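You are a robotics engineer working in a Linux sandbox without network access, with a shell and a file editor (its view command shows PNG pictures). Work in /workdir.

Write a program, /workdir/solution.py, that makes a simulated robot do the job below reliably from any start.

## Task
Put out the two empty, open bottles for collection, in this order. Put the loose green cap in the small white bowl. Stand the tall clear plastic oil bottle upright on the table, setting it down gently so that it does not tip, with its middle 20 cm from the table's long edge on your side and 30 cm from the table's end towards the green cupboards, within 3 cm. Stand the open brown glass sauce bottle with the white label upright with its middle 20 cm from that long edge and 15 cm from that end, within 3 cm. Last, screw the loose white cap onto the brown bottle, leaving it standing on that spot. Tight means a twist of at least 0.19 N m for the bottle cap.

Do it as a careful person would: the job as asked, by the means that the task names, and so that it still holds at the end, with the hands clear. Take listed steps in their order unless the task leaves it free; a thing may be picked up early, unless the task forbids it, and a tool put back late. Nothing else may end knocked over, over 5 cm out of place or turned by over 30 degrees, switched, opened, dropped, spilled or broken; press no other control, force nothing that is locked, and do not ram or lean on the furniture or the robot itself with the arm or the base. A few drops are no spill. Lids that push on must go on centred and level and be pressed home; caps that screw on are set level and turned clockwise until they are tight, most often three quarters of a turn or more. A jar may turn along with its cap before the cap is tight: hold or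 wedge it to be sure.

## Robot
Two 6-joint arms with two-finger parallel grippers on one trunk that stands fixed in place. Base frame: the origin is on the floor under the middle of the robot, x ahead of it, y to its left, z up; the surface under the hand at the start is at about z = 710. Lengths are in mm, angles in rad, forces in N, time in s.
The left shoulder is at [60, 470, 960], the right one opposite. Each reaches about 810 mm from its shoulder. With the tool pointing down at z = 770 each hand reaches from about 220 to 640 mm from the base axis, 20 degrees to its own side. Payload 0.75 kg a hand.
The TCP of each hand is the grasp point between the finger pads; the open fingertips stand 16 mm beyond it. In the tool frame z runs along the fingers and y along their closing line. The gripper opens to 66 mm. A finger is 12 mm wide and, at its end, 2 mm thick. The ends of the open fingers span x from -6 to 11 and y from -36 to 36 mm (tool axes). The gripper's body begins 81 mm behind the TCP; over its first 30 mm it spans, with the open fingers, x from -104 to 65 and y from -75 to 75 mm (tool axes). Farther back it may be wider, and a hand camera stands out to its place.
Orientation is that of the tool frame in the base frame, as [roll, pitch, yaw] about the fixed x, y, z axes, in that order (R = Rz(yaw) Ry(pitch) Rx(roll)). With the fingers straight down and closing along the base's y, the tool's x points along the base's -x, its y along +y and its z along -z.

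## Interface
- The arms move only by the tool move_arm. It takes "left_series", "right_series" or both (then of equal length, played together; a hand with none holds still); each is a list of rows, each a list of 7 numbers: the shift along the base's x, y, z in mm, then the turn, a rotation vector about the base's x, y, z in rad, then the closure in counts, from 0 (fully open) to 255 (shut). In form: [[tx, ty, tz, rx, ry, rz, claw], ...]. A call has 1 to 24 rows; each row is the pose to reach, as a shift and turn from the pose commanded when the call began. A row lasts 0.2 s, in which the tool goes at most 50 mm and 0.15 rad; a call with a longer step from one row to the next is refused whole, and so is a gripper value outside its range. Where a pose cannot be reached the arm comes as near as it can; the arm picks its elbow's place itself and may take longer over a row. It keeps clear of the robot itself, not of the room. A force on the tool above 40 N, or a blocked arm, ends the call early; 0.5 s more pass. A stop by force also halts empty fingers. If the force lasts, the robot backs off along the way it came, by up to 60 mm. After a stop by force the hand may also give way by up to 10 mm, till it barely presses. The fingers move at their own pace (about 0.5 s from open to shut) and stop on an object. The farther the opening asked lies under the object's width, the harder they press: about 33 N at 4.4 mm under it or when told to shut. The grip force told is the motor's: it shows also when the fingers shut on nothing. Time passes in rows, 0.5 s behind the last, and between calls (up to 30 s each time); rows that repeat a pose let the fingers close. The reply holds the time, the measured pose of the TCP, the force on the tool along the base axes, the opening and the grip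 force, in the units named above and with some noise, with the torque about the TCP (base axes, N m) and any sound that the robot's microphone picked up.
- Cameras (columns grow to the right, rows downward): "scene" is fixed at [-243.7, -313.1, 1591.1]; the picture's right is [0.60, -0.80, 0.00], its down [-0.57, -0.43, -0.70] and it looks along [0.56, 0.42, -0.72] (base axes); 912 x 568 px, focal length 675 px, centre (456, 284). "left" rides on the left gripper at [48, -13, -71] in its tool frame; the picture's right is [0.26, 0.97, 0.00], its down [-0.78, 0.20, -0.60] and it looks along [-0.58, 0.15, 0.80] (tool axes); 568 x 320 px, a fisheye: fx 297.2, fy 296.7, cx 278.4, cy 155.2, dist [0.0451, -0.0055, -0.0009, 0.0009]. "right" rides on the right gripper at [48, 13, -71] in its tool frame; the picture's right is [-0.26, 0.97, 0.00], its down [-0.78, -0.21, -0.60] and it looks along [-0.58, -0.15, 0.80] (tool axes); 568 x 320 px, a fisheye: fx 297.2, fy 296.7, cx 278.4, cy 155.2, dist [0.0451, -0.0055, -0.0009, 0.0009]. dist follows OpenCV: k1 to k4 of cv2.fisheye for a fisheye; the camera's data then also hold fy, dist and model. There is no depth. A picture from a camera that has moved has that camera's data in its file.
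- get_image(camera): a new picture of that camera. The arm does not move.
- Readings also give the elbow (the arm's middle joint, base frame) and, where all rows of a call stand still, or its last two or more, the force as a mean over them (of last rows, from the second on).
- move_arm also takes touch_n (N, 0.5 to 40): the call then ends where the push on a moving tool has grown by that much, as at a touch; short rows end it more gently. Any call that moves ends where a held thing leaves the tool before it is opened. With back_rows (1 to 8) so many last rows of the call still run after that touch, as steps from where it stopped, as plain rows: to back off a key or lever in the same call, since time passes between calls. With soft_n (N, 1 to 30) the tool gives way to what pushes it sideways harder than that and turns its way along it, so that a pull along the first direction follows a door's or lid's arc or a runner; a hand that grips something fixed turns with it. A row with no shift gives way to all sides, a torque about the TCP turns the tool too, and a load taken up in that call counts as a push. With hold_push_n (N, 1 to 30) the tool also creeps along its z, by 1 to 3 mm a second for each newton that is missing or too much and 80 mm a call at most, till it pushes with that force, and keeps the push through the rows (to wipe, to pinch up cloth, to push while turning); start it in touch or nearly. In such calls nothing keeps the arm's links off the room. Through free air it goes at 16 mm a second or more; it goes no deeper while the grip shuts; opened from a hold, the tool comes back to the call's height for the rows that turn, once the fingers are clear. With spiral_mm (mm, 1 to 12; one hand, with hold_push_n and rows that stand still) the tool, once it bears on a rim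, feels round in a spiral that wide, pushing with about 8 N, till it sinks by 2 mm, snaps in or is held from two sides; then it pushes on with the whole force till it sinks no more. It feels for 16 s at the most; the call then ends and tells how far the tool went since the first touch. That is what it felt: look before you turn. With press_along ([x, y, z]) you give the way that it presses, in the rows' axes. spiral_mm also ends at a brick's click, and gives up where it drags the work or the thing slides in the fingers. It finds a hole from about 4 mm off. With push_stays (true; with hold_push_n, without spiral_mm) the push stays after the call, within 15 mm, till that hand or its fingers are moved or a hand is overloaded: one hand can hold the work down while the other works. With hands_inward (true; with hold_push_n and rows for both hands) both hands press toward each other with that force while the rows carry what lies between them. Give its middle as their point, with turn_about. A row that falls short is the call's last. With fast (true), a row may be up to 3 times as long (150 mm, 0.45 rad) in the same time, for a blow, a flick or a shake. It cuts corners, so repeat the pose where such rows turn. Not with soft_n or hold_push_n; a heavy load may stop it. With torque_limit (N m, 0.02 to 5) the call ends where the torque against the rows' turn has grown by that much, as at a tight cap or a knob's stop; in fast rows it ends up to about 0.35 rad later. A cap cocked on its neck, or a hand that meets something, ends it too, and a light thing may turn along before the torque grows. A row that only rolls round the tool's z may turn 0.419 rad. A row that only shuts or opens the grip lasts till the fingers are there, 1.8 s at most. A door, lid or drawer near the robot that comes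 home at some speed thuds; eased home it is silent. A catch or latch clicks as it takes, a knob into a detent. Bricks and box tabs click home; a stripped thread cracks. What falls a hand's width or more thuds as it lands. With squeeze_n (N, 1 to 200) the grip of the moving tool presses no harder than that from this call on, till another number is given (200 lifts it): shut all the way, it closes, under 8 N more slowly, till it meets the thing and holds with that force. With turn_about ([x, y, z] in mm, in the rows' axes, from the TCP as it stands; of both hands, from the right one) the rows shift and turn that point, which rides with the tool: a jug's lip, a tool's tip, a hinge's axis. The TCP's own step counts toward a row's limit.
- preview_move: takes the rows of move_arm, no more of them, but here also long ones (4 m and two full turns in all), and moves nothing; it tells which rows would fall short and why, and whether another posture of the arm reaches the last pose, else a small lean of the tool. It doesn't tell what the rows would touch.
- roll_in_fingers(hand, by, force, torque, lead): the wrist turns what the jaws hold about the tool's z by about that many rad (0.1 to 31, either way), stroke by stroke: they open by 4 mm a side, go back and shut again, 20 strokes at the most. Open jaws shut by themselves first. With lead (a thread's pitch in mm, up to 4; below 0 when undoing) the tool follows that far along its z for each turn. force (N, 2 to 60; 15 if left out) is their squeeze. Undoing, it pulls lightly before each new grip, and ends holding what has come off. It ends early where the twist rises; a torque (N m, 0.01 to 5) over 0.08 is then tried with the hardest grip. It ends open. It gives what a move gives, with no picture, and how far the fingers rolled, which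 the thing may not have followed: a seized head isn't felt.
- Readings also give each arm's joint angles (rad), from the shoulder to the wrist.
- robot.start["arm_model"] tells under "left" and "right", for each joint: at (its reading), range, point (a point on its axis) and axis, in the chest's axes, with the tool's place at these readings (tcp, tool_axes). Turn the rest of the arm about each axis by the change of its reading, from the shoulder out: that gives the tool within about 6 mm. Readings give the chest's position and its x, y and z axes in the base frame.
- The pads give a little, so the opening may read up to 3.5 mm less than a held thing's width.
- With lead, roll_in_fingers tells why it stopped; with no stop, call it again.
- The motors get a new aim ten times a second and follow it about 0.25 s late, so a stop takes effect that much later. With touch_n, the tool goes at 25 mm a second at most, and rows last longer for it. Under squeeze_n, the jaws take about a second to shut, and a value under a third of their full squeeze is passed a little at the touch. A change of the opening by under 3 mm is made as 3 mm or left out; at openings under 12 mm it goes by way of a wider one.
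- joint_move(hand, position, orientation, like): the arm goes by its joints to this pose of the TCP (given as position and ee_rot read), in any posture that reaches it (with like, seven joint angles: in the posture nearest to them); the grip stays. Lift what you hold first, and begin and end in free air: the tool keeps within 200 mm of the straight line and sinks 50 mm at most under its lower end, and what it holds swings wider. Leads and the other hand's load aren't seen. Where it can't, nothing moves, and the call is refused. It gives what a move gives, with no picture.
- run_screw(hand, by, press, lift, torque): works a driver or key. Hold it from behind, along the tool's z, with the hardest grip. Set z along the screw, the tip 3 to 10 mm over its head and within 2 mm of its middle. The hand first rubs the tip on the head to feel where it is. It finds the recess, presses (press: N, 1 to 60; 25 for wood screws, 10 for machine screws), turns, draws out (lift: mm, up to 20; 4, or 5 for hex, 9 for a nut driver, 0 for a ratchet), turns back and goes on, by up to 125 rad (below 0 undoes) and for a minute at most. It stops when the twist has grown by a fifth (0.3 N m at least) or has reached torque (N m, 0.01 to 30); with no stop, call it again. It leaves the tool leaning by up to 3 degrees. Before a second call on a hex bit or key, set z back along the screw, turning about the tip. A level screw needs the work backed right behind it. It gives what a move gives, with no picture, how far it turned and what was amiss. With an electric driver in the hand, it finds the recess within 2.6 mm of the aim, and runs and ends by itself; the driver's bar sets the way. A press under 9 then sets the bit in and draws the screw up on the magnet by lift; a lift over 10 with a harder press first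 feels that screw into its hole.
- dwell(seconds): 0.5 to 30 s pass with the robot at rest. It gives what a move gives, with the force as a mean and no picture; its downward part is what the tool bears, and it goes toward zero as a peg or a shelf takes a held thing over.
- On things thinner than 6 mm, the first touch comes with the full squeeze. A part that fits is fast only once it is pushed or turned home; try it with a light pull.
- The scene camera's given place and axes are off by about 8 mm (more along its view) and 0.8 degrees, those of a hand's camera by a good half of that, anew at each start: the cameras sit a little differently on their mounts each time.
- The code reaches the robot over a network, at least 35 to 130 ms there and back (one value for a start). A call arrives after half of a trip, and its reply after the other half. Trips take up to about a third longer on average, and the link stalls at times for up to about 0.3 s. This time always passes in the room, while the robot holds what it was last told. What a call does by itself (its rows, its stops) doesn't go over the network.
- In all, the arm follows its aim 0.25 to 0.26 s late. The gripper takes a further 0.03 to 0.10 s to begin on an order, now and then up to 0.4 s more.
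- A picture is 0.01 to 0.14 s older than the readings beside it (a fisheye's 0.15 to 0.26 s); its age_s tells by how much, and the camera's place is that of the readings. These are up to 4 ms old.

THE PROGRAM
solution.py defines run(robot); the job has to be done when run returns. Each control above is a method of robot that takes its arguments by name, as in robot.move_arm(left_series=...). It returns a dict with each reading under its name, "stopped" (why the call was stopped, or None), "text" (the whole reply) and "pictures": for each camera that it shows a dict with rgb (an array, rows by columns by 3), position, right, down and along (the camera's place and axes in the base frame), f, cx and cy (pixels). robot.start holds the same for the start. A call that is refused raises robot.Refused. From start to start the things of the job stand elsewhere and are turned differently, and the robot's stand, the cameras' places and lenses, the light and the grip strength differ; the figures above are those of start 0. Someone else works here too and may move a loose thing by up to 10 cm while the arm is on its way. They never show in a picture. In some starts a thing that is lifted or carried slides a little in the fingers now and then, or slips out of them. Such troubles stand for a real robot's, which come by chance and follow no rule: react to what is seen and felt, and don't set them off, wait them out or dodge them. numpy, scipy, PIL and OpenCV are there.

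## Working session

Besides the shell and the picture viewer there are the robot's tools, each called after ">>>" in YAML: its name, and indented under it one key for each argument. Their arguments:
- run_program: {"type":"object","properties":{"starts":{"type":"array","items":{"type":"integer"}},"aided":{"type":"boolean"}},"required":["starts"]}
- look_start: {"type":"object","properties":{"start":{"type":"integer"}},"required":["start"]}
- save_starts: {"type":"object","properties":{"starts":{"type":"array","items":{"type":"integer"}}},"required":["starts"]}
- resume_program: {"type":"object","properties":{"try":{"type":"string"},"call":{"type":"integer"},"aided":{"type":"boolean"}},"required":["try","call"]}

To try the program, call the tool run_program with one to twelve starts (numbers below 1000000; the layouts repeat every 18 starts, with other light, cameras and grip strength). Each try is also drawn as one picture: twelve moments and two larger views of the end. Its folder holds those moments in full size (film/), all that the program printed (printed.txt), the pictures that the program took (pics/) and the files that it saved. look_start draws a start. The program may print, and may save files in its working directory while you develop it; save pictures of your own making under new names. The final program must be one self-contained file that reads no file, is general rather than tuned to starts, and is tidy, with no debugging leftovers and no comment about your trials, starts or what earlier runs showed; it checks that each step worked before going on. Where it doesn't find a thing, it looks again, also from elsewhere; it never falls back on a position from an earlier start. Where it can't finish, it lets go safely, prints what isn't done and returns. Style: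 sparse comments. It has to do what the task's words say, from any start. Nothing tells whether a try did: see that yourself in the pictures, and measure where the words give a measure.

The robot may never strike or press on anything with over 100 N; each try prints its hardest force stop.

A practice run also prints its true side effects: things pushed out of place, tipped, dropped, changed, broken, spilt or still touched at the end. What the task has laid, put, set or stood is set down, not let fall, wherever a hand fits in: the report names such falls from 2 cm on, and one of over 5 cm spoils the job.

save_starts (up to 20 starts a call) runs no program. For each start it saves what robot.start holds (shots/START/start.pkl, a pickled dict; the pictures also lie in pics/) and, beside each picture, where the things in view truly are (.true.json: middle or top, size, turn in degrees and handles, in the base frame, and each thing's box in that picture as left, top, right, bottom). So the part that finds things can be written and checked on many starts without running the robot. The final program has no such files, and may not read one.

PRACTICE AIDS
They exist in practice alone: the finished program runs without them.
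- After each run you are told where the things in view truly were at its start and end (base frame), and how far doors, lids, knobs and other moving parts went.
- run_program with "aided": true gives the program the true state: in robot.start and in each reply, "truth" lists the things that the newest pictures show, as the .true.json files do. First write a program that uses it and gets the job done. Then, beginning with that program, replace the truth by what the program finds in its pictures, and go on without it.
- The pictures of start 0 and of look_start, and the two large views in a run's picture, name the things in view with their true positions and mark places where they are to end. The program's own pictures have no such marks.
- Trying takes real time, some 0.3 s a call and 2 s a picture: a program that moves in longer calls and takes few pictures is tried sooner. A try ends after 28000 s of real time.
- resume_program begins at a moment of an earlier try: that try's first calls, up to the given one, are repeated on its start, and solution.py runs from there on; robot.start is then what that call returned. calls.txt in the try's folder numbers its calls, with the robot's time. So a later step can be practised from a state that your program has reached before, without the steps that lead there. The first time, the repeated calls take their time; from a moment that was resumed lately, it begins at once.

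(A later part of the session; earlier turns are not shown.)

View /workdir/runs/029_start41/film.png

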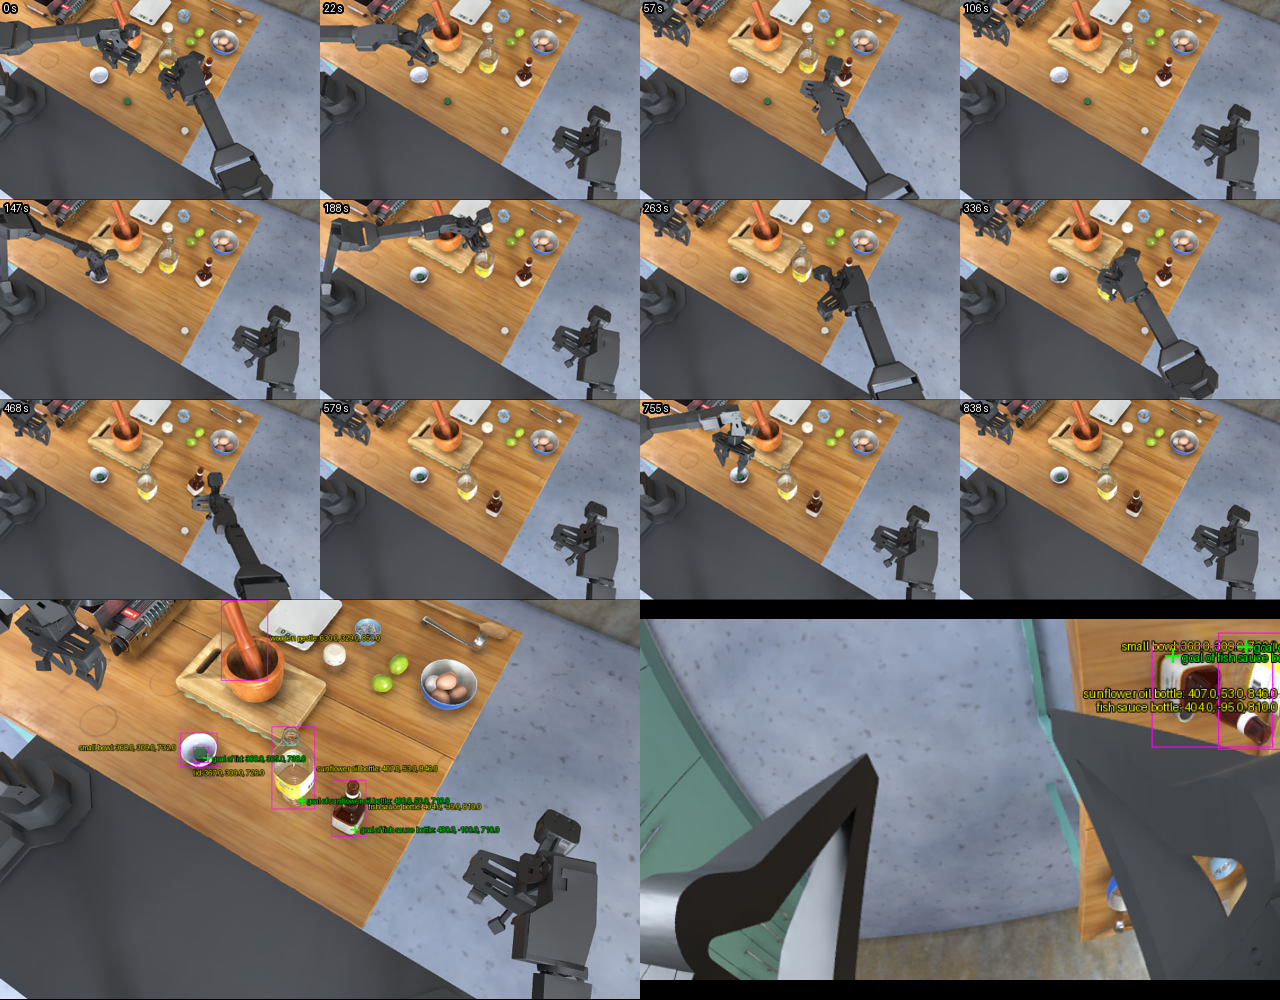

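```bash
cd /workdir/dev; wc -l p1_core.py p2_see.py p3_job.py; cat p1_core.py
```

```text
  477 p1_core.py
  236 p2_see.py
  595 p3_job.py
 1308 total
"""Put out two empty bottles: green cap into the bowl, both bottles to their spots, white cap screwed on.

The hand cameras first survey the table; the same pictures calibrate both arms. Every later step
looks again before it acts and checks its result. Lengths are in mm, angles in rad.
"""
import itertools
from collections import namedtuple

import cv2
import numpy as np
from scipy.spatial.transform import Rotation

TABLE_Z = 710.0
UP = np.array([0.0, 0.0, 1.0])
FULL_OPENING = 66.0


class Trouble(Exception):
    """A step cannot be carried on."""


def turn(rotvec):
    return Rotation.from_rotvec(rotvec).as_matrix()


def rotvec(matrix):
    return Rotation.from_matrix(matrix).as_rotvec()


def unit(v):
    return v / (np.linalg.norm(v, axis=-1, keepdims=True) + 1e-12)


def tool_axes(heading=0.0, lean=0.0, roll=0.0):
    """Fingers down, then leant out towards the heading and rolled about their own axis."""
    return turn([0, 0, heading]) @ turn([0, -lean, 0]) @ np.diag([-1.0, 1.0, -1.0]) @ turn([0, 0, roll])


def robust_fit(residuals, x, scales, priors=0):
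    """Gauss-Newton with a shrinking Cauchy scale; the last residuals are priors and keep their weight."""
    x = np.array(x, float)
    for scale in scales:
        r = residuals(x)
        jac = np.array([(residuals(x + 1e-3 * e) - r) / 1e-3 for e in np.eye(len(x))]).T
        w = 1 / (1 + (r / scale) ** 2)
        w[len(r) - priors:] = 1
        x -= np.linalg.solve(jac.T @ (jac * w[:, None]) + 1e-6 * np.eye(len(x)), jac.T @ (w * r))
    return x


# ---------------------------------------------------------------- pictures

def sample(image, uv):
    uv = np.asarray(uv, np.float32)
    flat = uv.reshape(-1, uv.shape[-2], 2)
    out = [cv2.remap(image, part[..., 0], part[..., 1], cv2.INTER_LINEAR, borderMode=cv2.BORDER_REPLICATE)
           for part in np.array_split(flat, 1 + len(flat) // 30000)]
    return np.concatenate(out).reshape(uv.shape[:-1] + image.shape[2:])


def edge_offsets(image, uv, normals, reach, falling=False):
    """Distance along each normal to the strongest edge, and that edge's strength."""
    steps = np.arange(-reach - 1, reach + 1.01, 0.25)
    profile = sample(image, uv[:, None] + normals[:, None] * steps[:, None])
    change = profile[:, :-8] - profile[:, 8:]
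    change = change if falling else np.linalg.norm(change, axis=-1)
    peak = change.max(1, keepdims=True)
    near = abs(np.arange(change.shape[1]) - change.argmax(1)[:, None]) <= 6
    weight = np.clip(change - 0.7 * peak, 0, None) * near
    return (weight * steps[4:-4]).sum(1) / (weight.sum(1) + 1e-9), peak[:, 0]


class View:
    """A hand camera's picture, placed with the arm's calibration."""

    def __init__(self, hand, picture):
        self.hand, self.q, self.opening = hand, hand.q, hand.opening
        self.rgb = np.asarray(picture["rgb"])
        self.smooth = cv2.GaussianBlur(self.rgb.astype(np.float32), (0, 0), 0.7)
        logs = np.log(self.smooth + 12)
        self.chroma = logs[..., ::2] - logs[..., 1:2]
        self.size = np.array(self.rgb.shape[1::-1])
        self.maps = self.clear = None
        self.focal = np.array([picture["f"], picture.get("fy", picture["f"])])
        self.centre = np.array([picture["cx"], picture["cy"]])
        self.dist = np.array(picture["dist"])
        axes = turn(rotvec(np.array([picture["right"], picture["down"], picture["along"]]).T))
        if hand.mount is None:
            hand.mount = (hand.read_R.T @ (picture["position"] - hand.read_p), hand.read_R.T @ axes)
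        self.read_R = axes @ hand.mount[1].T
        self.read_p = picture["position"] - self.read_R @ hand.mount[0]
        self.place()

    def place(self):
        self.tool_p, self.tool_R = self.hand.corrected(self.read_p, self.read_R, self.q)
        p, R = self.hand.camera_mount()
        self.p, self.R = self.tool_p + self.tool_R @ p, self.tool_R @ R

    def distort(self, angle):
        return angle * np.polyval([*self.dist[::-1], 1], angle * angle)

    def pixels(self, v):
        radius = np.hypot(v[..., 0], v[..., 1]) + 1e-9
        angle = np.minimum(np.arctan2(radius, v[..., 2]), 1.5)
        return v[..., :2] * (self.distort(angle) / radius)[..., None] * self.focal + self.centre

    def project(self, points):
        return self.pixels((np.asarray(points) - self.p) @ self.R)

    def project_tool(self, points):
        p, R = self.hand.camera_mount()
        return self.pixels((np.asarray(points) - p) @ R)

    def bearings(self, uv):
        m = (np.asarray(uv, float) - self.centre) / self.focal
        radius = np.linalg.norm(m, axis=-1) + 1e-9
        angle = radius.copy()
        for _ in range(6):
            angle -= (self.distort(angle) - radius) / (1 + 3 * self.dist[0] * angle ** 2)
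        return np.concatenate([m * (np.sin(angle) / radius)[..., None], np.cos(angle)[..., None]], -1)

    def rays(self, uv):
        return self.bearings(uv) @ self.R.T

    def on_plane(self, uv, z):
        ray = self.rays(uv)
        return self.p + ray * ((z - self.p[2]) / ray[..., 2])[..., None]

    def inside(self, uv, margin=2):
        return np.all((uv > margin) & (uv < self.size - 1 - margin), -1)

    def shows(self, uv):
        if self.clear is None:
            self.clear = (~self.finger_mask()).astype(np.uint8)
        return self.inside(uv) & (sample(self.clear, uv) > 0)

    def hide(self, points):
        """Disregard whatever lies behind the solid that these points span."""
        self.clear = (~self.finger_mask()).astype(np.uint8)
        cv2.fillConvexPoly(self.clear, cv2.convexHull(self.project(points).round().astype(np.int32)), 0)

    def colour(self, name):
        self.maps = self.maps or colour_maps(self)
        return self.maps[name]

    def finger_mask(self):
        """Where the fingers are in the picture."""
        mask = np.zeros(self.rgb.shape[:2], np.uint8)
        for side in (1, -1):
            corners = (FINGER_HULL + [0, self.opening / 2, 0]) * [1, side, 1]
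            share = np.linspace(0, 1, 12)[:, None]
            outline = np.vstack([a + (b - a) * share for a, b in zip(corners, np.roll(corners, -1, 0))])
            cv2.fillPoly(mask, [self.project_tool(outline).round().astype(np.int32)], 1)
        return cv2.dilate(mask, np.ones((5, 5), np.uint8)) > 0


# A finger in the tool's axes, y counted from its pad: straight edges at the tip, and its whole outline.
FINGER_EDGES = np.array([[[13.6, 12.0, -9.0], [8.4, 2.0, 16.0]],
                         [[8.4, 0.0, 16.0], [-1.4, 0.0, 16.0]],
                         [[-1.4, 0.0, 16.0], [-4.4, 0.0, 0.0]]])
FINGER_HULL = np.array([[8.4, 0, 16], [-1.4, 0, 16], [-4.4, 0, 0], [-17, 0, -70], [0, 40, -70], [24, 45, -60],
                        [20, 24, -38], [8.4, 2, 16]], float)


# ---------------------------------------------------------------- arms

SLACK = np.array([3, 21, 10, 3, 3, 3]) / 1000
SAG = np.array([0, -22, -6, 0, 0, 0]) / 1000
STIFFNESS = 330e3
WRIST = 200.0


class Hand:
    """One arm. Poses are true ones: the readings corrected by the calibrated joint errors."""

    def __init__(self, robot, side):
        self.robot, self.side = robot, side
        model = robot.start["arm_model"][side]
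        self.used = [k for k, axis in enumerate(model["axis"]) if any(axis)]
        self.axes = unit(np.array(model["axis"])[self.used])
        chest = np.array(robot.start["chest position"])
        self.points = np.array(model["point"])[self.used] + chest
        self.zero = np.array(model["at"])[self.used]
        self.limits = np.array(model["range"])[self.used]
        self.home = (np.array(model["tcp"]) + chest, turn(rotvec(np.array(model["tool_axes"]).T)))
        self.shoulder = self.points[1]
        self.outward = np.sign(self.shoulder[1])
        self.joint_error, self.mount_error, self.mount = np.zeros(6), np.zeros(6), None
        self.claw = 0
        self.read(robot.start)
        self.aim_p, self.aim_R, self.sag = self.read_p, self.read_R, SAG

    def read(self, reply):
        side = self.side
        self.read_p = np.array(reply[f"{side}_position"])
        self.read_R = Rotation.from_euler("xyz", reply[f"{side}_ee_rot"]).as_matrix()
        self.angles = list(reply[f"{side}_joint angles"])
        self.q = np.array(self.angles)[self.used]
        self.opening = reply[f"{side}_gripper_width"]
        self.force = np.array(reply.get(f"{side}_mean force", reply[f"{side}_wrist_force"]))
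        self.torque = np.array(reply[f"{side}_ft_torque"])
        self.p, self.R = self.corrected(self.read_p, self.read_R, self.q)
        return reply

    def forward(self, q, jacobian=False):
        shift, R, axes, points = np.zeros(3), np.eye(3), [], []
        for axis, point, step in zip(self.axes, self.points, turn(self.axes * (q - self.zero)[:, None])):
            axes.append(R @ axis)
            points.append(R @ point + shift)
            shift, R = shift + R @ (point - step @ point), R @ step
        p = R @ self.home[0] + shift
        if jacobian:
            return np.vstack([np.cross(axes, p - np.array(points)).T, 200 * np.array(axes).T])
        return p, R @ self.home[1]

    def inverse(self, p, R, seed=None):
        """Joint readings that give this true pose, or None."""
        q = (self.q if seed is None else seed) + self.joint_error
        for _ in range(60):
            now_p, now_R = self.forward(q)
            miss = np.r_[p - now_p, 200 * rotvec(R @ now_R.T)]
            if np.linalg.norm(miss) < 0.02:
                return q - self.joint_error
            jac = self.forward(q, jacobian=True)
            step = np.linalg.solve(jac.T @ jac + 20 * np.eye(6), jac.T @ miss)
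            q = np.clip(q + step / max(1, abs(step).max() / 0.25), *self.limits.T)
        return q - self.joint_error if np.linalg.norm(miss) < 2 else None

    def posture(self, p, R):
        """Joint readings for this pose with the wrist not flipped, or None."""
        span = p - WRIST * R[:, 2] - self.shoulder
        azimuth = -self.outward * np.arctan2(span[1], span[0])
        for roll in (0, -2, 2):
            q = self.inverse(p, R, np.array([azimuth, 0.3, 1.2, 0, 1.2, roll]))
            if q is not None and abs(q[3]) < 1.9 and np.all(abs(q - self.limits.T) > 0.05):
                return q
        return None

    def corrected(self, p, R, q):
        (p0, R0), (p1, R1) = self.forward(q), self.forward(q + self.joint_error)
        return p + p1 - p0, R1 @ R0.T @ R

    def camera_mount(self):
        return self.mount[0] + self.mount_error[:3], turn(self.mount_error[3:]) @ self.mount[1]

    def anchor(self):
        """Command the present pose outright, so that the pose which rows start from is known exactly."""
        self.aim_p, self.aim_R, self.sag = self.read_p, self.read_R, SAG
        self.read(self.robot.joint_move(hand=self.side, position=self.aim_p.tolist(), like=self.angles,
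                                        orientation=Rotation.from_matrix(self.aim_R).as_euler("xyz").tolist()))

    def play(self, poses, **options):
        """Command these poses, a row each. Returns why the call was stopped, or None."""
        rows = [[*map(float, np.r_[p - self.aim_p, rotvec(R @ self.aim_R.T)]), self.claw] for p, R in poses]
        reply = self.read(self.robot.move_arm(**{f"{self.side}_series": rows}, **options))
        self.aim_p, self.aim_R = poses[-1]
        if reply["stopped"]:
            self.aim_p, self.aim_R, self.sag = self.read_p, self.read_R, np.zeros(6)
        return reply["stopped"]

    def follow(self, path, **options):
        poses = []
        for (p0, R0), (p1, R1) in zip([(self.aim_p, self.aim_R)] + path, path):
            spin = rotvec(R1 @ R0.T)
            parts = int(max(np.linalg.norm(p1 - p0) / 45, np.linalg.norm(spin) / 0.14)) + 1
            poses += [(p0 + (p1 - p0) * k / parts, turn(spin * k / parts) @ R0) for k in range(1, parts + 1)]
        for first in range(0, len(poses), 20):
            stopped = self.play(poses[first:first + 20], **options)
            if stopped:
                return stopped
        return None

    def joint_step(self, q, by, spin):
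        jac = self.forward(q, jacobian=True)
        return np.linalg.solve(jac.T @ jac + 5 * np.eye(6), jac.T @ np.r_[by, 200 * np.asarray(spin)])

    def lead(self):
        """How far each joint's command is ahead of the place where that joint would rest without friction."""
        return self.joint_step(self.q, self.aim_p - self.read_p, rotvec(self.aim_R @ self.read_R.T)) - self.sag

    def led(self, q, lead, p, R):
        """The command that leads the joints by this much from the pose p, R."""
        offset = self.forward(q, jacobian=True) @ (lead + self.sag)
        return p + offset[:3], turn(offset[3:] / 200) @ R

    def shift(self, by, spin=(0, 0, 0), speed=160.0, rest=1, slack=1.0, **options):
        """An eased straight move, each joint led by the lag that its friction makes."""
        by, spin = np.asarray(by, float), np.asarray(spin, float)
        rows = max(np.linalg.norm(by) / (0.2 * speed), np.linalg.norm(spin) / (0.09 * min(1, speed / 100)))
        t = np.linspace(0, 1, max(1, int(np.ceil(1.5 * rows))) + 1)
        shares = t * t * (3 - 2 * t)
        before, q, lead, path = self.q, self.q, self.lead(), []
        for share, step in zip(shares[1:], np.diff(shares)):
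            change = self.joint_step(q, step * by, step * spin)
            q = q + change
            lead = np.clip(lead + 10 * change, np.minimum(-slack * SLACK, lead), np.maximum(slack * SLACK, lead))
            path.append(self.led(q, lead, self.read_p + share * by, turn(share * spin) @ self.read_R))
        stopped = self.follow(path + path[-1:] * rest, **options)
        if not stopped:
            slid = (abs(lead) >= slack * SLACK) & (np.sign(lead) * (self.q - before) > 0.004)
            self.sag = np.clip(self.sag + slid * (self.lead() - np.sign(lead) * SLACK), -3 * SLACK, 3 * SLACK)
        return stopped

    def strain(self, lead):
        now = self.lead()
        path = [self.led(self.q, now + (lead - now) * min(k / 3, 1), self.read_p, self.read_R) for k in range(1, 6)]
        return self.follow(path)

    def lean_on(self, newtons):
        """Press straight down by straining the shoulder and elbow alone, which keeps the tool from pushing sideways."""
        for _ in range(6):
            missing = newtons * UP - self.force
            if abs(missing[2]) < 2 and np.linalg.norm(missing[:2]) < 7 and self.resistance() < 0.1:
                break
            jac = self.forward(self.q, jacobian=True)
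            levers = np.cross(jac[3:].T / 200, -WRIST * self.read_R[:, 2]) + jac[:3].T
            self.strain([1, 1, 1, 1, 1, 0] * self.lead() - [0, 1, 1, 0, 0, 0] * (levers @ missing) / STIFFNESS)

    def move(self, p, R=None, **options):
        R = self.R if R is None else R
        q = self.inverse(p, R)
        if q is None:
            raise Trouble(f"the {self.side} hand cannot reach {np.round(p)}")
        (p0, R0), (p1, R1) = self.forward(self.q), self.forward(q)
        drift_p, drift_R = self.forward(self.q + self.joint_error)
        by = p1 - p0 + drift_p - self.p
        return self.shift(by, rotvec(R1 @ R0.T @ drift_R @ self.R.T), **options)

    def swing(self, p, R):
        """Go to a pose by the joints, never lower than at the two ends."""
        q = self.posture(p, R)
        if q is None:
            raise Trouble(f"the {self.side} hand cannot reach {np.round(p)}")
        t = np.linspace(0, 1, int(abs(q - self.q).max() / 0.075) + 3)[1:]
        drift, path = self.read_p - self.forward(self.q)[0], []
        lowest = min(self.read_p[2], self.forward(q)[0][2] + drift[2])
        for share in t * t * (3 - 2 * t):
            joints = self.q + share * (q - self.q)
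            p, R = self.forward(joints)
            p = np.maximum(p + drift, [-np.inf, -np.inf, lowest])
            path.append(self.led(joints, np.clip(share * (q - self.q), -SLACK, SLACK), p, R))
        return self.follow(path + path[-1:] * 2)

    def settle(self, p, R, tolerance=1.5, tries=10):
        """Creep through the joints' friction until the hand is there."""
        for _ in range(tries):
            miss, tilt = p - self.p, rotvec(R @ self.R.T)
            if np.linalg.norm(miss) < tolerance and np.linalg.norm(tilt) < 0.02:
                return True
            if self.shift(miss, tilt * (np.linalg.norm(tilt) > 0.012), speed=40, slack=0.6):
                break
        return False

    def twist(self):
        """The last joint's angle, counted about the fingers' direction."""
        return self.q[5] * np.sign(self.axes[5] @ self.home[1][:, 2])

    def resistance(self):
        """The torque, friction included, with which the last joint is turning clockwise."""
        return -self.torque @ self.read_R[:, 2]

    def twist_to(self, angle):
        return self.shift(np.zeros(3), (angle - self.twist()) * self.read_R[:, 2])

    def grip(self, opening, **options):
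        self.claw = int(round(255 * (1 - opening / FULL_OPENING)))
        self.play([(self.aim_p, self.aim_R)] * 3, **options)

    def look(self):
        return View(self, self.robot.get_image(camera=self.side)["pictures"][self.side])


# ---------------------------------------------------------------- calibration

def finger_points(view):
    """Points along the fingertips' edges, with the outward normals of their pictures."""
    share = np.linspace(0.15, 0.85, 8)[:, None]
    points, normals = [], []
    for side, (a, b) in itertools.product((1, -1), FINGER_EDGES):
        along = (b - a) * [1, side, 1]
        line = (a + [0, view.opening / 2, 0]) * [1, side, 1] + along * share
        tangent = unit(view.project_tool(line + 0.01 * along) - view.project_tool(line))
        points.append(line)
        normals.append(tangent[:, ::-1] * [-side, side])
    return np.vstack(points), np.vstack(normals)


def find_fingers(views):
    """Place the camera on its hand by the fingertips, which stay put while the background changes."""
    view, hand = views[0], views[0].hand
    image = np.mean([v.smooth for v in views], 0)
    brightness = np.log(image.sum(-1) + 30)
    points, normals = finger_points(view)
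    grid = np.array(list(itertools.product(np.arange(-14, 14.1), np.arange(-14, 14.1), np.arange(-24, 24.1, 1.5))))
    grid = grid @ hand.mount[1].T
    uv = view.project_tool(points - grid[:, None])
    contrast = sample(brightness, uv + 3 * normals) - sample(brightness, uv - 3 * normals)
    hand.mount_error[:3] += grid[np.clip(contrast, -0.3, 0.5).mean(1).argmax()]
    for reach in (4, 2):
        points, normals = finger_points(view)
        uv = view.project_tool(points)
        seen = uv + normals * edge_offsets(image, uv, normals, reach)[0][:, None]
        hand.mount_error[:3] += robust_fit(lambda x: ((view.project_tool(points - x) - seen) * normals).sum(1),
                                           np.zeros(3), (2, 1, 0.5))
    return lambda: ((view.project_tool(points) - seen) * normals).sum(1)


def table_features(view):
    """SIFT features of the picture as seen from straight above the table."""
    origin, pitch = view.p[:2] - 480, 1.2
    x, y = np.meshgrid(np.arange(800) * pitch + origin[0], np.arange(800) * pitch + origin[1])
    uv = view.project(np.stack([x, y, np.full_like(x, TABLE_Z)], -1))
    usable = view.inside(uv) & (sample((~view.finger_mask()).astype(np.uint8), uv) > 0)
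    grey = np.log(sample(view.smooth.sum(-1), uv) + 40) * usable
    mean = cv2.GaussianBlur(grey, (0, 0), 10) / (cv2.GaussianBlur(usable.astype(np.float32), (0, 0), 10) + 1e-4)
    image = (128 + 127 * np.tanh(8 * (grey - mean) * usable)).astype(np.uint8)
    sift = cv2.SIFT_create(1500, contrastThreshold=0.02, edgeThreshold=20)
    keys = sift.detect(image, cv2.erode(usable.astype(np.uint8), np.ones((13, 13), np.uint8)))
    keys = list({key.pt: key for key in keys}.values())
    for key in keys:
        key.angle = 0
    keys, descriptors = sift.compute(image, keys)
    spots = np.array([key.pt for key in keys]).reshape(-1, 2) * pitch + origin
    return spots, descriptors, view.bearings(view.project(np.c_[spots, np.full(len(spots), TABLE_Z)]))


def match_views(views):
    features = [table_features(view) for view in views]
    matches = []
    for i, j in itertools.combinations(range(len(views)), 2):
        (a, a_looks, a_rays), (b, b_looks, b_rays) = features[i], features[j]
        if min(len(a), len(b)) < 20 or np.linalg.norm(views[i].p - views[j].p) < 20:
            continue
        near = (np.linalg.norm(a[:, None] - b, axis=-1) < 70).astype(np.uint8)
        pairs = np.array([(m[0].queryIdx, m[0].trainIdx) for m in cv2.BFMatcher().knnMatch(a_looks, b_looks, 2, near)
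                          if len(m) == 2 and m[0].distance < 0.75 * m[1].distance])
        if len(pairs) < 12:
            continue
        _, agree = cv2.findHomography(a[pairs[:, 0]], b[pairs[:, 1]], cv2.RANSAC, 3.0)
        pairs = pairs[agree.ravel() > 0]
        if len(pairs) >= 10:
            matches += [(i, j, a_rays[m], b_rays[n]) for m, n in pairs[::1 + len(pairs) // 40]]
    return [np.array(column) for column in zip(*matches)]


def calibrate(hands, views):
    """Fit joint errors and camera mounts so that all pictures agree. Returns the median misfit in pixels."""
    fingers = [find_fingers([v for v in views if v.hand is hand]) for hand in hands]
    for view in views:
        view.place()
    matches = match_views(views)
    if not matches:
        return np.inf
    first, second, first_rays, second_rays = matches
    spread = np.r_[np.radians([1.5, 0.5, 0.5, 3, 0.7, 3]), 5, 5, 6, np.radians([0.5, 0.5, 0.5])]

    def misfit(x):
        for hand, part in zip(hands, x.reshape(len(hands), -1) * spread):
            hand.joint_error, hand.mount_error = part[:6], part[6:]
        for view in views:
            view.place()
        places, axes = np.array([v.p for v in views]), np.array([v.R for v in views])
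        a, b = np.einsum("nij,nj->ni", axes[first], first_rays), np.einsum("nij,nj->ni", axes[second], second_rays)
        base = places[second] - places[first]
        across = unit(np.cross(base, a + b))
        spot_a = places[first] + a * ((TABLE_Z - places[first, 2]) / a[:, 2])[:, None]
        spot_b = places[second] + b * ((TABLE_Z - places[second, 2]) / b[:, 2])[:, None]
        middle = (spot_a + spot_b) / 2
        miss_a, miss_b = a - unit(middle - places[first]), b - unit(middle - places[second])
        # Things above the table still agree across the baseline, so the two parts are weighed apart.
        sideways = ((a - b) * across).sum(1)
        lengthways = (miss_a * np.cross(across, a)).sum(1) - (miss_b * np.cross(across, b)).sum(1)
        return np.concatenate([210 * sideways, 210 * lengthways, *[2 * finger() for finger in fingers], 2 * x])

    x = np.concatenate([np.r_[hand.joint_error, hand.mount_error] / spread for hand in hands])
    x = robust_fit(misfit, x, (8, 8, 4, 4, 2, 2, 1, 1, 0.7, 0.7, 0.7), priors=len(x))
    return np.median(abs(misfit(x)[:2 * len(first)]))
```

```bash
cd /workdir/dev; cat p2_see.py
```

```text
# ---------------------------------------------------------------- finding things

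def ramp(value, low, high):
    return np.clip((value - low) / (high - low), 0, 1)


def learn_wood(views):
    """The table's colour in one camera; all other colours are told relative to it."""
    patch = np.array(list(itertools.product(range(320, 520, 10), range(-180, 300, 10), [TABLE_Z])))
    colours = []
    for view in views:
        uv = view.project(patch)
        colours.append(sample(view.chroma, uv)[view.shows(uv)])
    views[0].hand.wood = np.median(np.vstack(colours), 0)


def colour_maps(view):
    """How much each pixel looks like each colour: 0 to 1 for searching, and unbounded for placing edges."""
    red, yellow = np.moveaxis(view.chroma / view.hand.wood, -1, 0).astype(np.float32)
    wood = ramp(red, 0.35, 0.65) * ramp(red, 1.9, 1.5) * ramp(yellow, 0.25, 0.5) * ramp(yellow, 2.2, 1.8)
    light = np.log(view.smooth[..., 1] + 12)
    light -= np.median(light[wood > 0.5]) if (wood > 0.5).sum() > 2000 else np.median(light)
    red_light, blue_light = np.exp(light + view.chroma[..., 0]), np.exp(light + view.chroma[..., 1])
    return {
        "wood": wood * ramp(light, -1.1, -0.7),
        "white": ramp(red, 0.65, 0.4) * ramp(red, -0.7, -0.4) * ramp(yellow, 0.85, 0.55) * ramp(light, -0.75, -0.4),
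        "green": ramp(red, -0.1, -0.6) * ramp(yellow, 0.1, 0.35) * ramp(yellow, 2.0, 1.5),
        "yellow": ramp(red, 0.95, 0.7) * ramp(red, -0.3, 0) * ramp(yellow, 1.3, 1.8),
        "red": ramp(red, 1.25, 1.6) * ramp(light, -0.9, -0.6),
        "brown": ramp(light, -0.35, -0.75) * ramp(red, 0.3, 0.9),
        "greener": (np.exp(light) - red_light) * 1.5,
        "pale": ramp(blue_light / cv2.GaussianBlur(blue_light, (0, 0), 6), 0.9, 1.5),
        "bluer": blue_light,
        "warmer": 0.5 * (red + yellow),
        "lighter": np.exp(light),
        "darker": -np.minimum(np.exp(light), 1.2),
        "any": np.exp(light[..., None] + np.dstack([view.chroma, np.zeros_like(light)])),
    }


def around(radius, height, first=0, last=330, count=12):
    """Points on a circle as (towards the camera, sideways, up); the angles are in degrees."""
    angle = np.radians(np.linspace(first, last, count))
    return np.c_[radius * np.cos(angle), radius * np.sin(angle), np.full(count, height)]


def beside(radius, *heights):
    return np.array([[0, side * radius, height] for height in heights for side in (1, -1)])


class Shape:
    """A round thing: its bulk as (radius, top) steps, where which colours show (or, with a minus, don't), and its edges.

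    An edge is (image, radius, height, kind): "top" is the far rim of a top face, "under" and "over" are the lower and
    upper border of a band on the near side, and a number is the height up to which the outline runs. To be told from
    look-alikes, a share `sure` of the edge points has to fit.
    """

    def __init__(self, name, bulk, colours, edges, sure=0.45):
        self.name, self.bulk, self.colours, self.edges, self.sure = name, np.array(bulk, float), colours, edges, sure
        self.height = colours[0][1][:, 2].mean()

    def likeness(self, view, places, z=TABLE_Z):
        """How well what shows of it fits the thing standing at each place, and whether enough would show there."""
        ahead = unit(view.p[:2] - places)
        frames = np.zeros((len(places), 3, 3))
        frames[:, 0, :2], frames[:, 1, :2], frames[:, 2, 2] = ahead, ahead[:, ::-1] * [-1, 1], 1
        feet = np.c_[places, np.full(len(places), z)]
        fit, seen = np.ones(len(places)), np.ones(len(places), bool)
        for colour, points in self.colours:
            uv = view.project(feet[:, None] + points @ frames)
            shown, value = view.shows(uv), sample(view.colour(colour.strip("-")), uv)
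            value = 1 - value if colour.startswith("-") else value
            fit *= 1 - ((1 - value) * shown).sum(1) / (shown.sum(1) + 1e-6)
            seen &= shown.mean(1) > 0.45
        return fit, seen

    def outline(self, eye, foot, axis):
        """Edge points that can be seen from the eye, each with its edge's direction, its way out and its image."""
        front = unit(eye - foot - axis * ((eye - foot) @ axis))
        across, distance = np.cross(axis, front), (eye - foot) @ front
        for image, radius, height, kind in self.edges:
            limit = np.arccos(min(1, radius / distance))
            if kind == "top":
                angle = np.linspace(limit + 0.1, 2 * np.pi - limit - 0.1, max(36, int(2 * radius)))
            elif kind in ("under", "over"):
                angle = np.linspace(-0.85 * limit, 0.85 * limit, 14)
            else:
                angle, height = np.repeat([limit, -limit], 7), np.tile(np.linspace(height, kind, 7), 2)[:, None]
            radial = np.cos(angle)[:, None] * front + np.sin(angle)[:, None] * across
            upward = np.tile(axis, (len(angle), 1))
            along = np.cross(axis, radial) if isinstance(kind, str) else upward
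            if kind == "top" or limit > 0.3:
                yield foot + radius * radial + height * axis, along, {"under": -upward, "over": upward}.get(kind, radial), image


GREEN_CAP = Shape("green cap", [(18.5, 18)],
                  [("green", np.vstack([around(13, 18), around(5, 18)])),
                   ("-green", np.vstack([around(26, 18, 90, 270, 7), around(26, 0, -70, 70, 5)]))],
                  [("greener", 17.4, 17, "top"), ("greener", 17.85, 0.2, "under")])
WHITE_CAP = Shape("white cap", [(16, 24)],
                  [("white", np.vstack([around(11.5, 24), around(4, 24)])),
                   ("-white", np.vstack([around(23, 24, 90, 270, 7), around(23, 0, -70, 70, 5)]))],
                  [("bluer", 16.2, 22.1, "top"), ("bluer", 16.5, 0, "under")], sure=0.72)
NEAR_CAP = Shape(WHITE_CAP.name, WHITE_CAP.bulk, WHITE_CAP.colours,
                 [("any", 16.2, 22.1, "top"), ("bluer", 16.5, 0, "under"), ("bluer", 16.45, 9.4, "over"),
                  ("bluer", 16.45, 13.8, "under")])
BOWL = Shape("white bowl", [(45, 45)],
             [("white", np.vstack([around(39, 45), around(28, 45)])), ("-white", around(54, 45, 70, 290))],
             [("bluer", 45, 45, "top")], sure=0.72)
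MORTAR = Shape("mortar", [(85, 140), (65, 240)],
               [("red", around(70, 135, count=24)), ("-red", around(92, 135, 80, 280))], [])
OIL = Shape("oil bottle", [(50, 205), (35, 235), (19, 273)],
            [("yellow", np.vstack([around(36, h, -60, 60, 5) for h in (30, 60, 90)])),
             ("-yellow", beside(56, 30, 60, 90))],
            [("greener", 17.4, 256.7, "over"), ("greener", 17.4, 252.3, "under"), ("greener", 17.9, 253, 256)], sure=0.6)
OIL_RING = Shape(OIL.name, OIL.bulk,
                 [("green", around(18, 254.5, -65, 65)), ("-green", np.vstack([beside(25, 253, 256), around(18, 245, -40, 40, 4)]))],
                 OIL.edges, sure=0.6)
SAUCE = Shape("sauce bottle", [(42, 100), (19, 155), (16, 205)],
              [("white", np.vstack([around(13.5, h, -50, 50, 5) for h in (171, 176)])),
               ("brown", np.vstack([around(16, h, -55, 55, 5) for h in (125, 140, 155)])),
               ("-brown", beside(26, 135, 150, 165))],
              [("lighter", 13.3, 179.7, "over"), ("lighter", 13.3, 167.3, "under"), ("darker", 12.1, 184, 197),
               ("darker", 14.6, 152, 160)], sure=0.58)
NECK = Shape(SAUCE.name, SAUCE.bulk,
             [("pale", around(13.3, 173, -50, 50, 9)),
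              ("-pale", np.vstack([around(15, 157, -50, 50, 9), around(12.4, 188, -50, 50, 9)]))],
             [("bluer", 14.05, 167.3, "under"), ("bluer", 12.4, 179.7, "over"), ("darker", 12.55, 200, "under")], sure=0.6)
CAP_SEAT, BOTTLE_MOUTH = 184.0, 200.0
SEATED_CAP = Shape(WHITE_CAP.name, WHITE_CAP.bulk, [(colour, points + CAP_SEAT * UP) for colour, points in NEAR_CAP.colours],
                   [(image, radius, CAP_SEAT + height, kind) for image, radius, height, kind in NEAR_CAP.edges])
CAPPED = Shape("capped sauce bottle", [(42, 100), (19, 212)], SEATED_CAP.colours[:1] + SAUCE.colours[1:],
               SEATED_CAP.edges[:2] + SAUCE.edges[1::2], sure=0.6)


def best_place(shape, views, low, high, step, z=TABLE_Z, skip=()):
    """The place between two corners where most pictures show the thing, and the pictures that do."""
    places = np.array(list(itertools.product(*[np.arange(a, b + 0.1, step) for a, b in zip(low, high)])))
    fits, votes = np.zeros((len(views), len(places))), np.zeros(len(places))
    for view, row in zip(views, fits):
        in_view = np.flatnonzero(view.inside(view.project(np.c_[places, np.full(len(places), z + shape.height)]), -60))
        for first in range(0, len(in_view), 2000):
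            part = in_view[first:first + 2000]
            fit, seen = shape.likeness(view, places[part], z)
            row[part] = fit * seen
            votes[part] += (fit - 0.2) * seen
    for place in skip:
        votes[np.linalg.norm(places - place, axis=1) < 5 * step] = 0
    best = votes.argmax()
    return places[best], votes[best], [view for view, fit in zip(views, fits[:, best]) if fit > 0.3]


def fit_edges(shape, views, foot, spread=(20, 20, 3), axis=UP, tips=(), reach=5.0):
    """Slide the thing, and tip it about the given axes, until its edges lie on the pictures'.

    Returns its foot, its axis and the share of the edge points that agree.
    """
    spread = np.r_[spread, [0.3] * len(tips)]
    tips = np.reshape(tips, (-1, 3))
    x = np.zeros(len(spread))
    for within in (reach, reach / 2, min(reach, 1.5), min(reach, 1.0)):
        now_foot, now_turn = foot + x[:3], turn(x[3:] @ tips)
        marks, expected = [], 0
        for view in views:
            for points, along, outward, image in shape.outline(view.p, now_foot, now_turn @ axis):
                uv = view.project(points)
                normals = unit(view.project(points + 0.1 * along) - uv)[:, ::-1] * [1, -1]
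                normals *= np.sign(((view.project(points + 0.1 * outward) - uv) * normals).sum(1))[:, None]
                pixels = max(2.0, within * view.focal[0] / np.linalg.norm(points[0] - view.p))
                offsets, strength = edge_offsets(view.colour(image), uv, normals, pixels, falling=image != "any")
                shown = view.shows(uv) & view.shows(uv + 3 * normals)
                keep = shown & (strength > 0.06)
                expected += shown.sum()
                marks.append((view, (points[keep] - now_foot) @ now_turn, (uv + normals * offsets[:, None])[keep], normals[keep]))

        def misfit(x):
            tipped = turn(x[3:] @ tips)
            return np.concatenate([((view.project(foot + x[:3] + points @ tipped.T) - uv) * normals).sum(1)
                                   for view, points, uv, normals in marks] + [2 * x / spread])

        x = robust_fit(misfit, x, np.maximum((2 * within, within, 1), 1), priors=len(x))
    return foot + x[:3], turn(x[3:] @ tips) @ axis, (abs(misfit(x)[:-len(x)]) < 1.5).sum() / max(expected, 12)


def locate(shape, views, low, high, step, z, spread=(20, 20, 3)):
    """The foot of the likeliest candidate whose edges fit as well, or None."""
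    rejected = []
    for _ in range(3):
        place, votes, seen = best_place(shape, views, low, high, step, z, rejected)
        if not seen or votes < min(1.2, 0.3 * len(views)):
            break
        foot, agree = fit_edges(shape, seen, np.r_[place, z], spread, reach=min(5, 2 * step))[::2]
        if agree > shape.sure or not shape.edges:
            return foot
        rejected.append(place)
    return None


def find_corner(views):
    """The table's corner on the right of the robot, and the directions along its end and its long edge."""
    def contrast(view, points, inward):
        inner, outer = view.project(points + 8 * inward), view.project(points - 8 * inward)
        shown = view.shows(inner) & view.shows(outer)
        return (sample(view.colour("wood"), inner) - sample(view.colour("wood"), outer)) * shown, shown

    def search(positions, span, inward, along):
        points = positions[:, None, None] * inward + span[:, None] * along + TABLE_Z * UP
        steps, shown = np.sum([contrast(view, points, inward) for view in views], 0).sum(-1)
        return positions[(steps / (shown + 30)).argmax()]

    def directions(angle):
        return turn([0, 0, angle]).T[:2]

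    ahead, left = directions(0)
    x = np.array([search(np.arange(60.0, 420, 3), np.arange(-150.0, 400, 10), ahead, left),
                  search(np.arange(-520.0, -60, 3), np.arange(320.0, 700, 10), left, ahead), 0])
    for reach in (10, 5, 3):
        marks = []
        for view, (k, length) in itertools.product(views, ((0, 650), (1, 450))):
            inward, along = directions(x[2])[[k, 1 - k]]
            points = np.r_[x[:2], TABLE_Z] + np.arange(10.0, length, 10)[:, None] * along
            uv = view.project(points)
            normals = unit(view.project(points + along) - uv)[:, ::-1] * [1, -1]
            normals *= np.sign(((view.project(points - inward) - uv) * normals).sum(1))[:, None]
            offsets, strength = edge_offsets(view.colour("warmer"), uv, normals, reach, falling=True)
            keep = (contrast(view, points, inward)[0] > 0.3) & (strength > 0.15) & ((view.p - points[0]) @ inward > 0)
            marks += [(*spot[:2], k) for spot in view.on_plane(uv + normals * offsets[:, None], TABLE_Z)[keep]]
        marks = np.reshape(marks, (-1, 3))
        edge = marks[:, 2].astype(int)
        if np.bincount(edge, minlength=2).min() < 15:
            return None
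        x = robust_fit(lambda x: ((marks[:, :2] - x[:2]) * directions(x[2])[edge, :2]).sum(1), x, (reach, 3, 2))
    return x[:2] - 2.0, directions(x[2])[:, :2]
```

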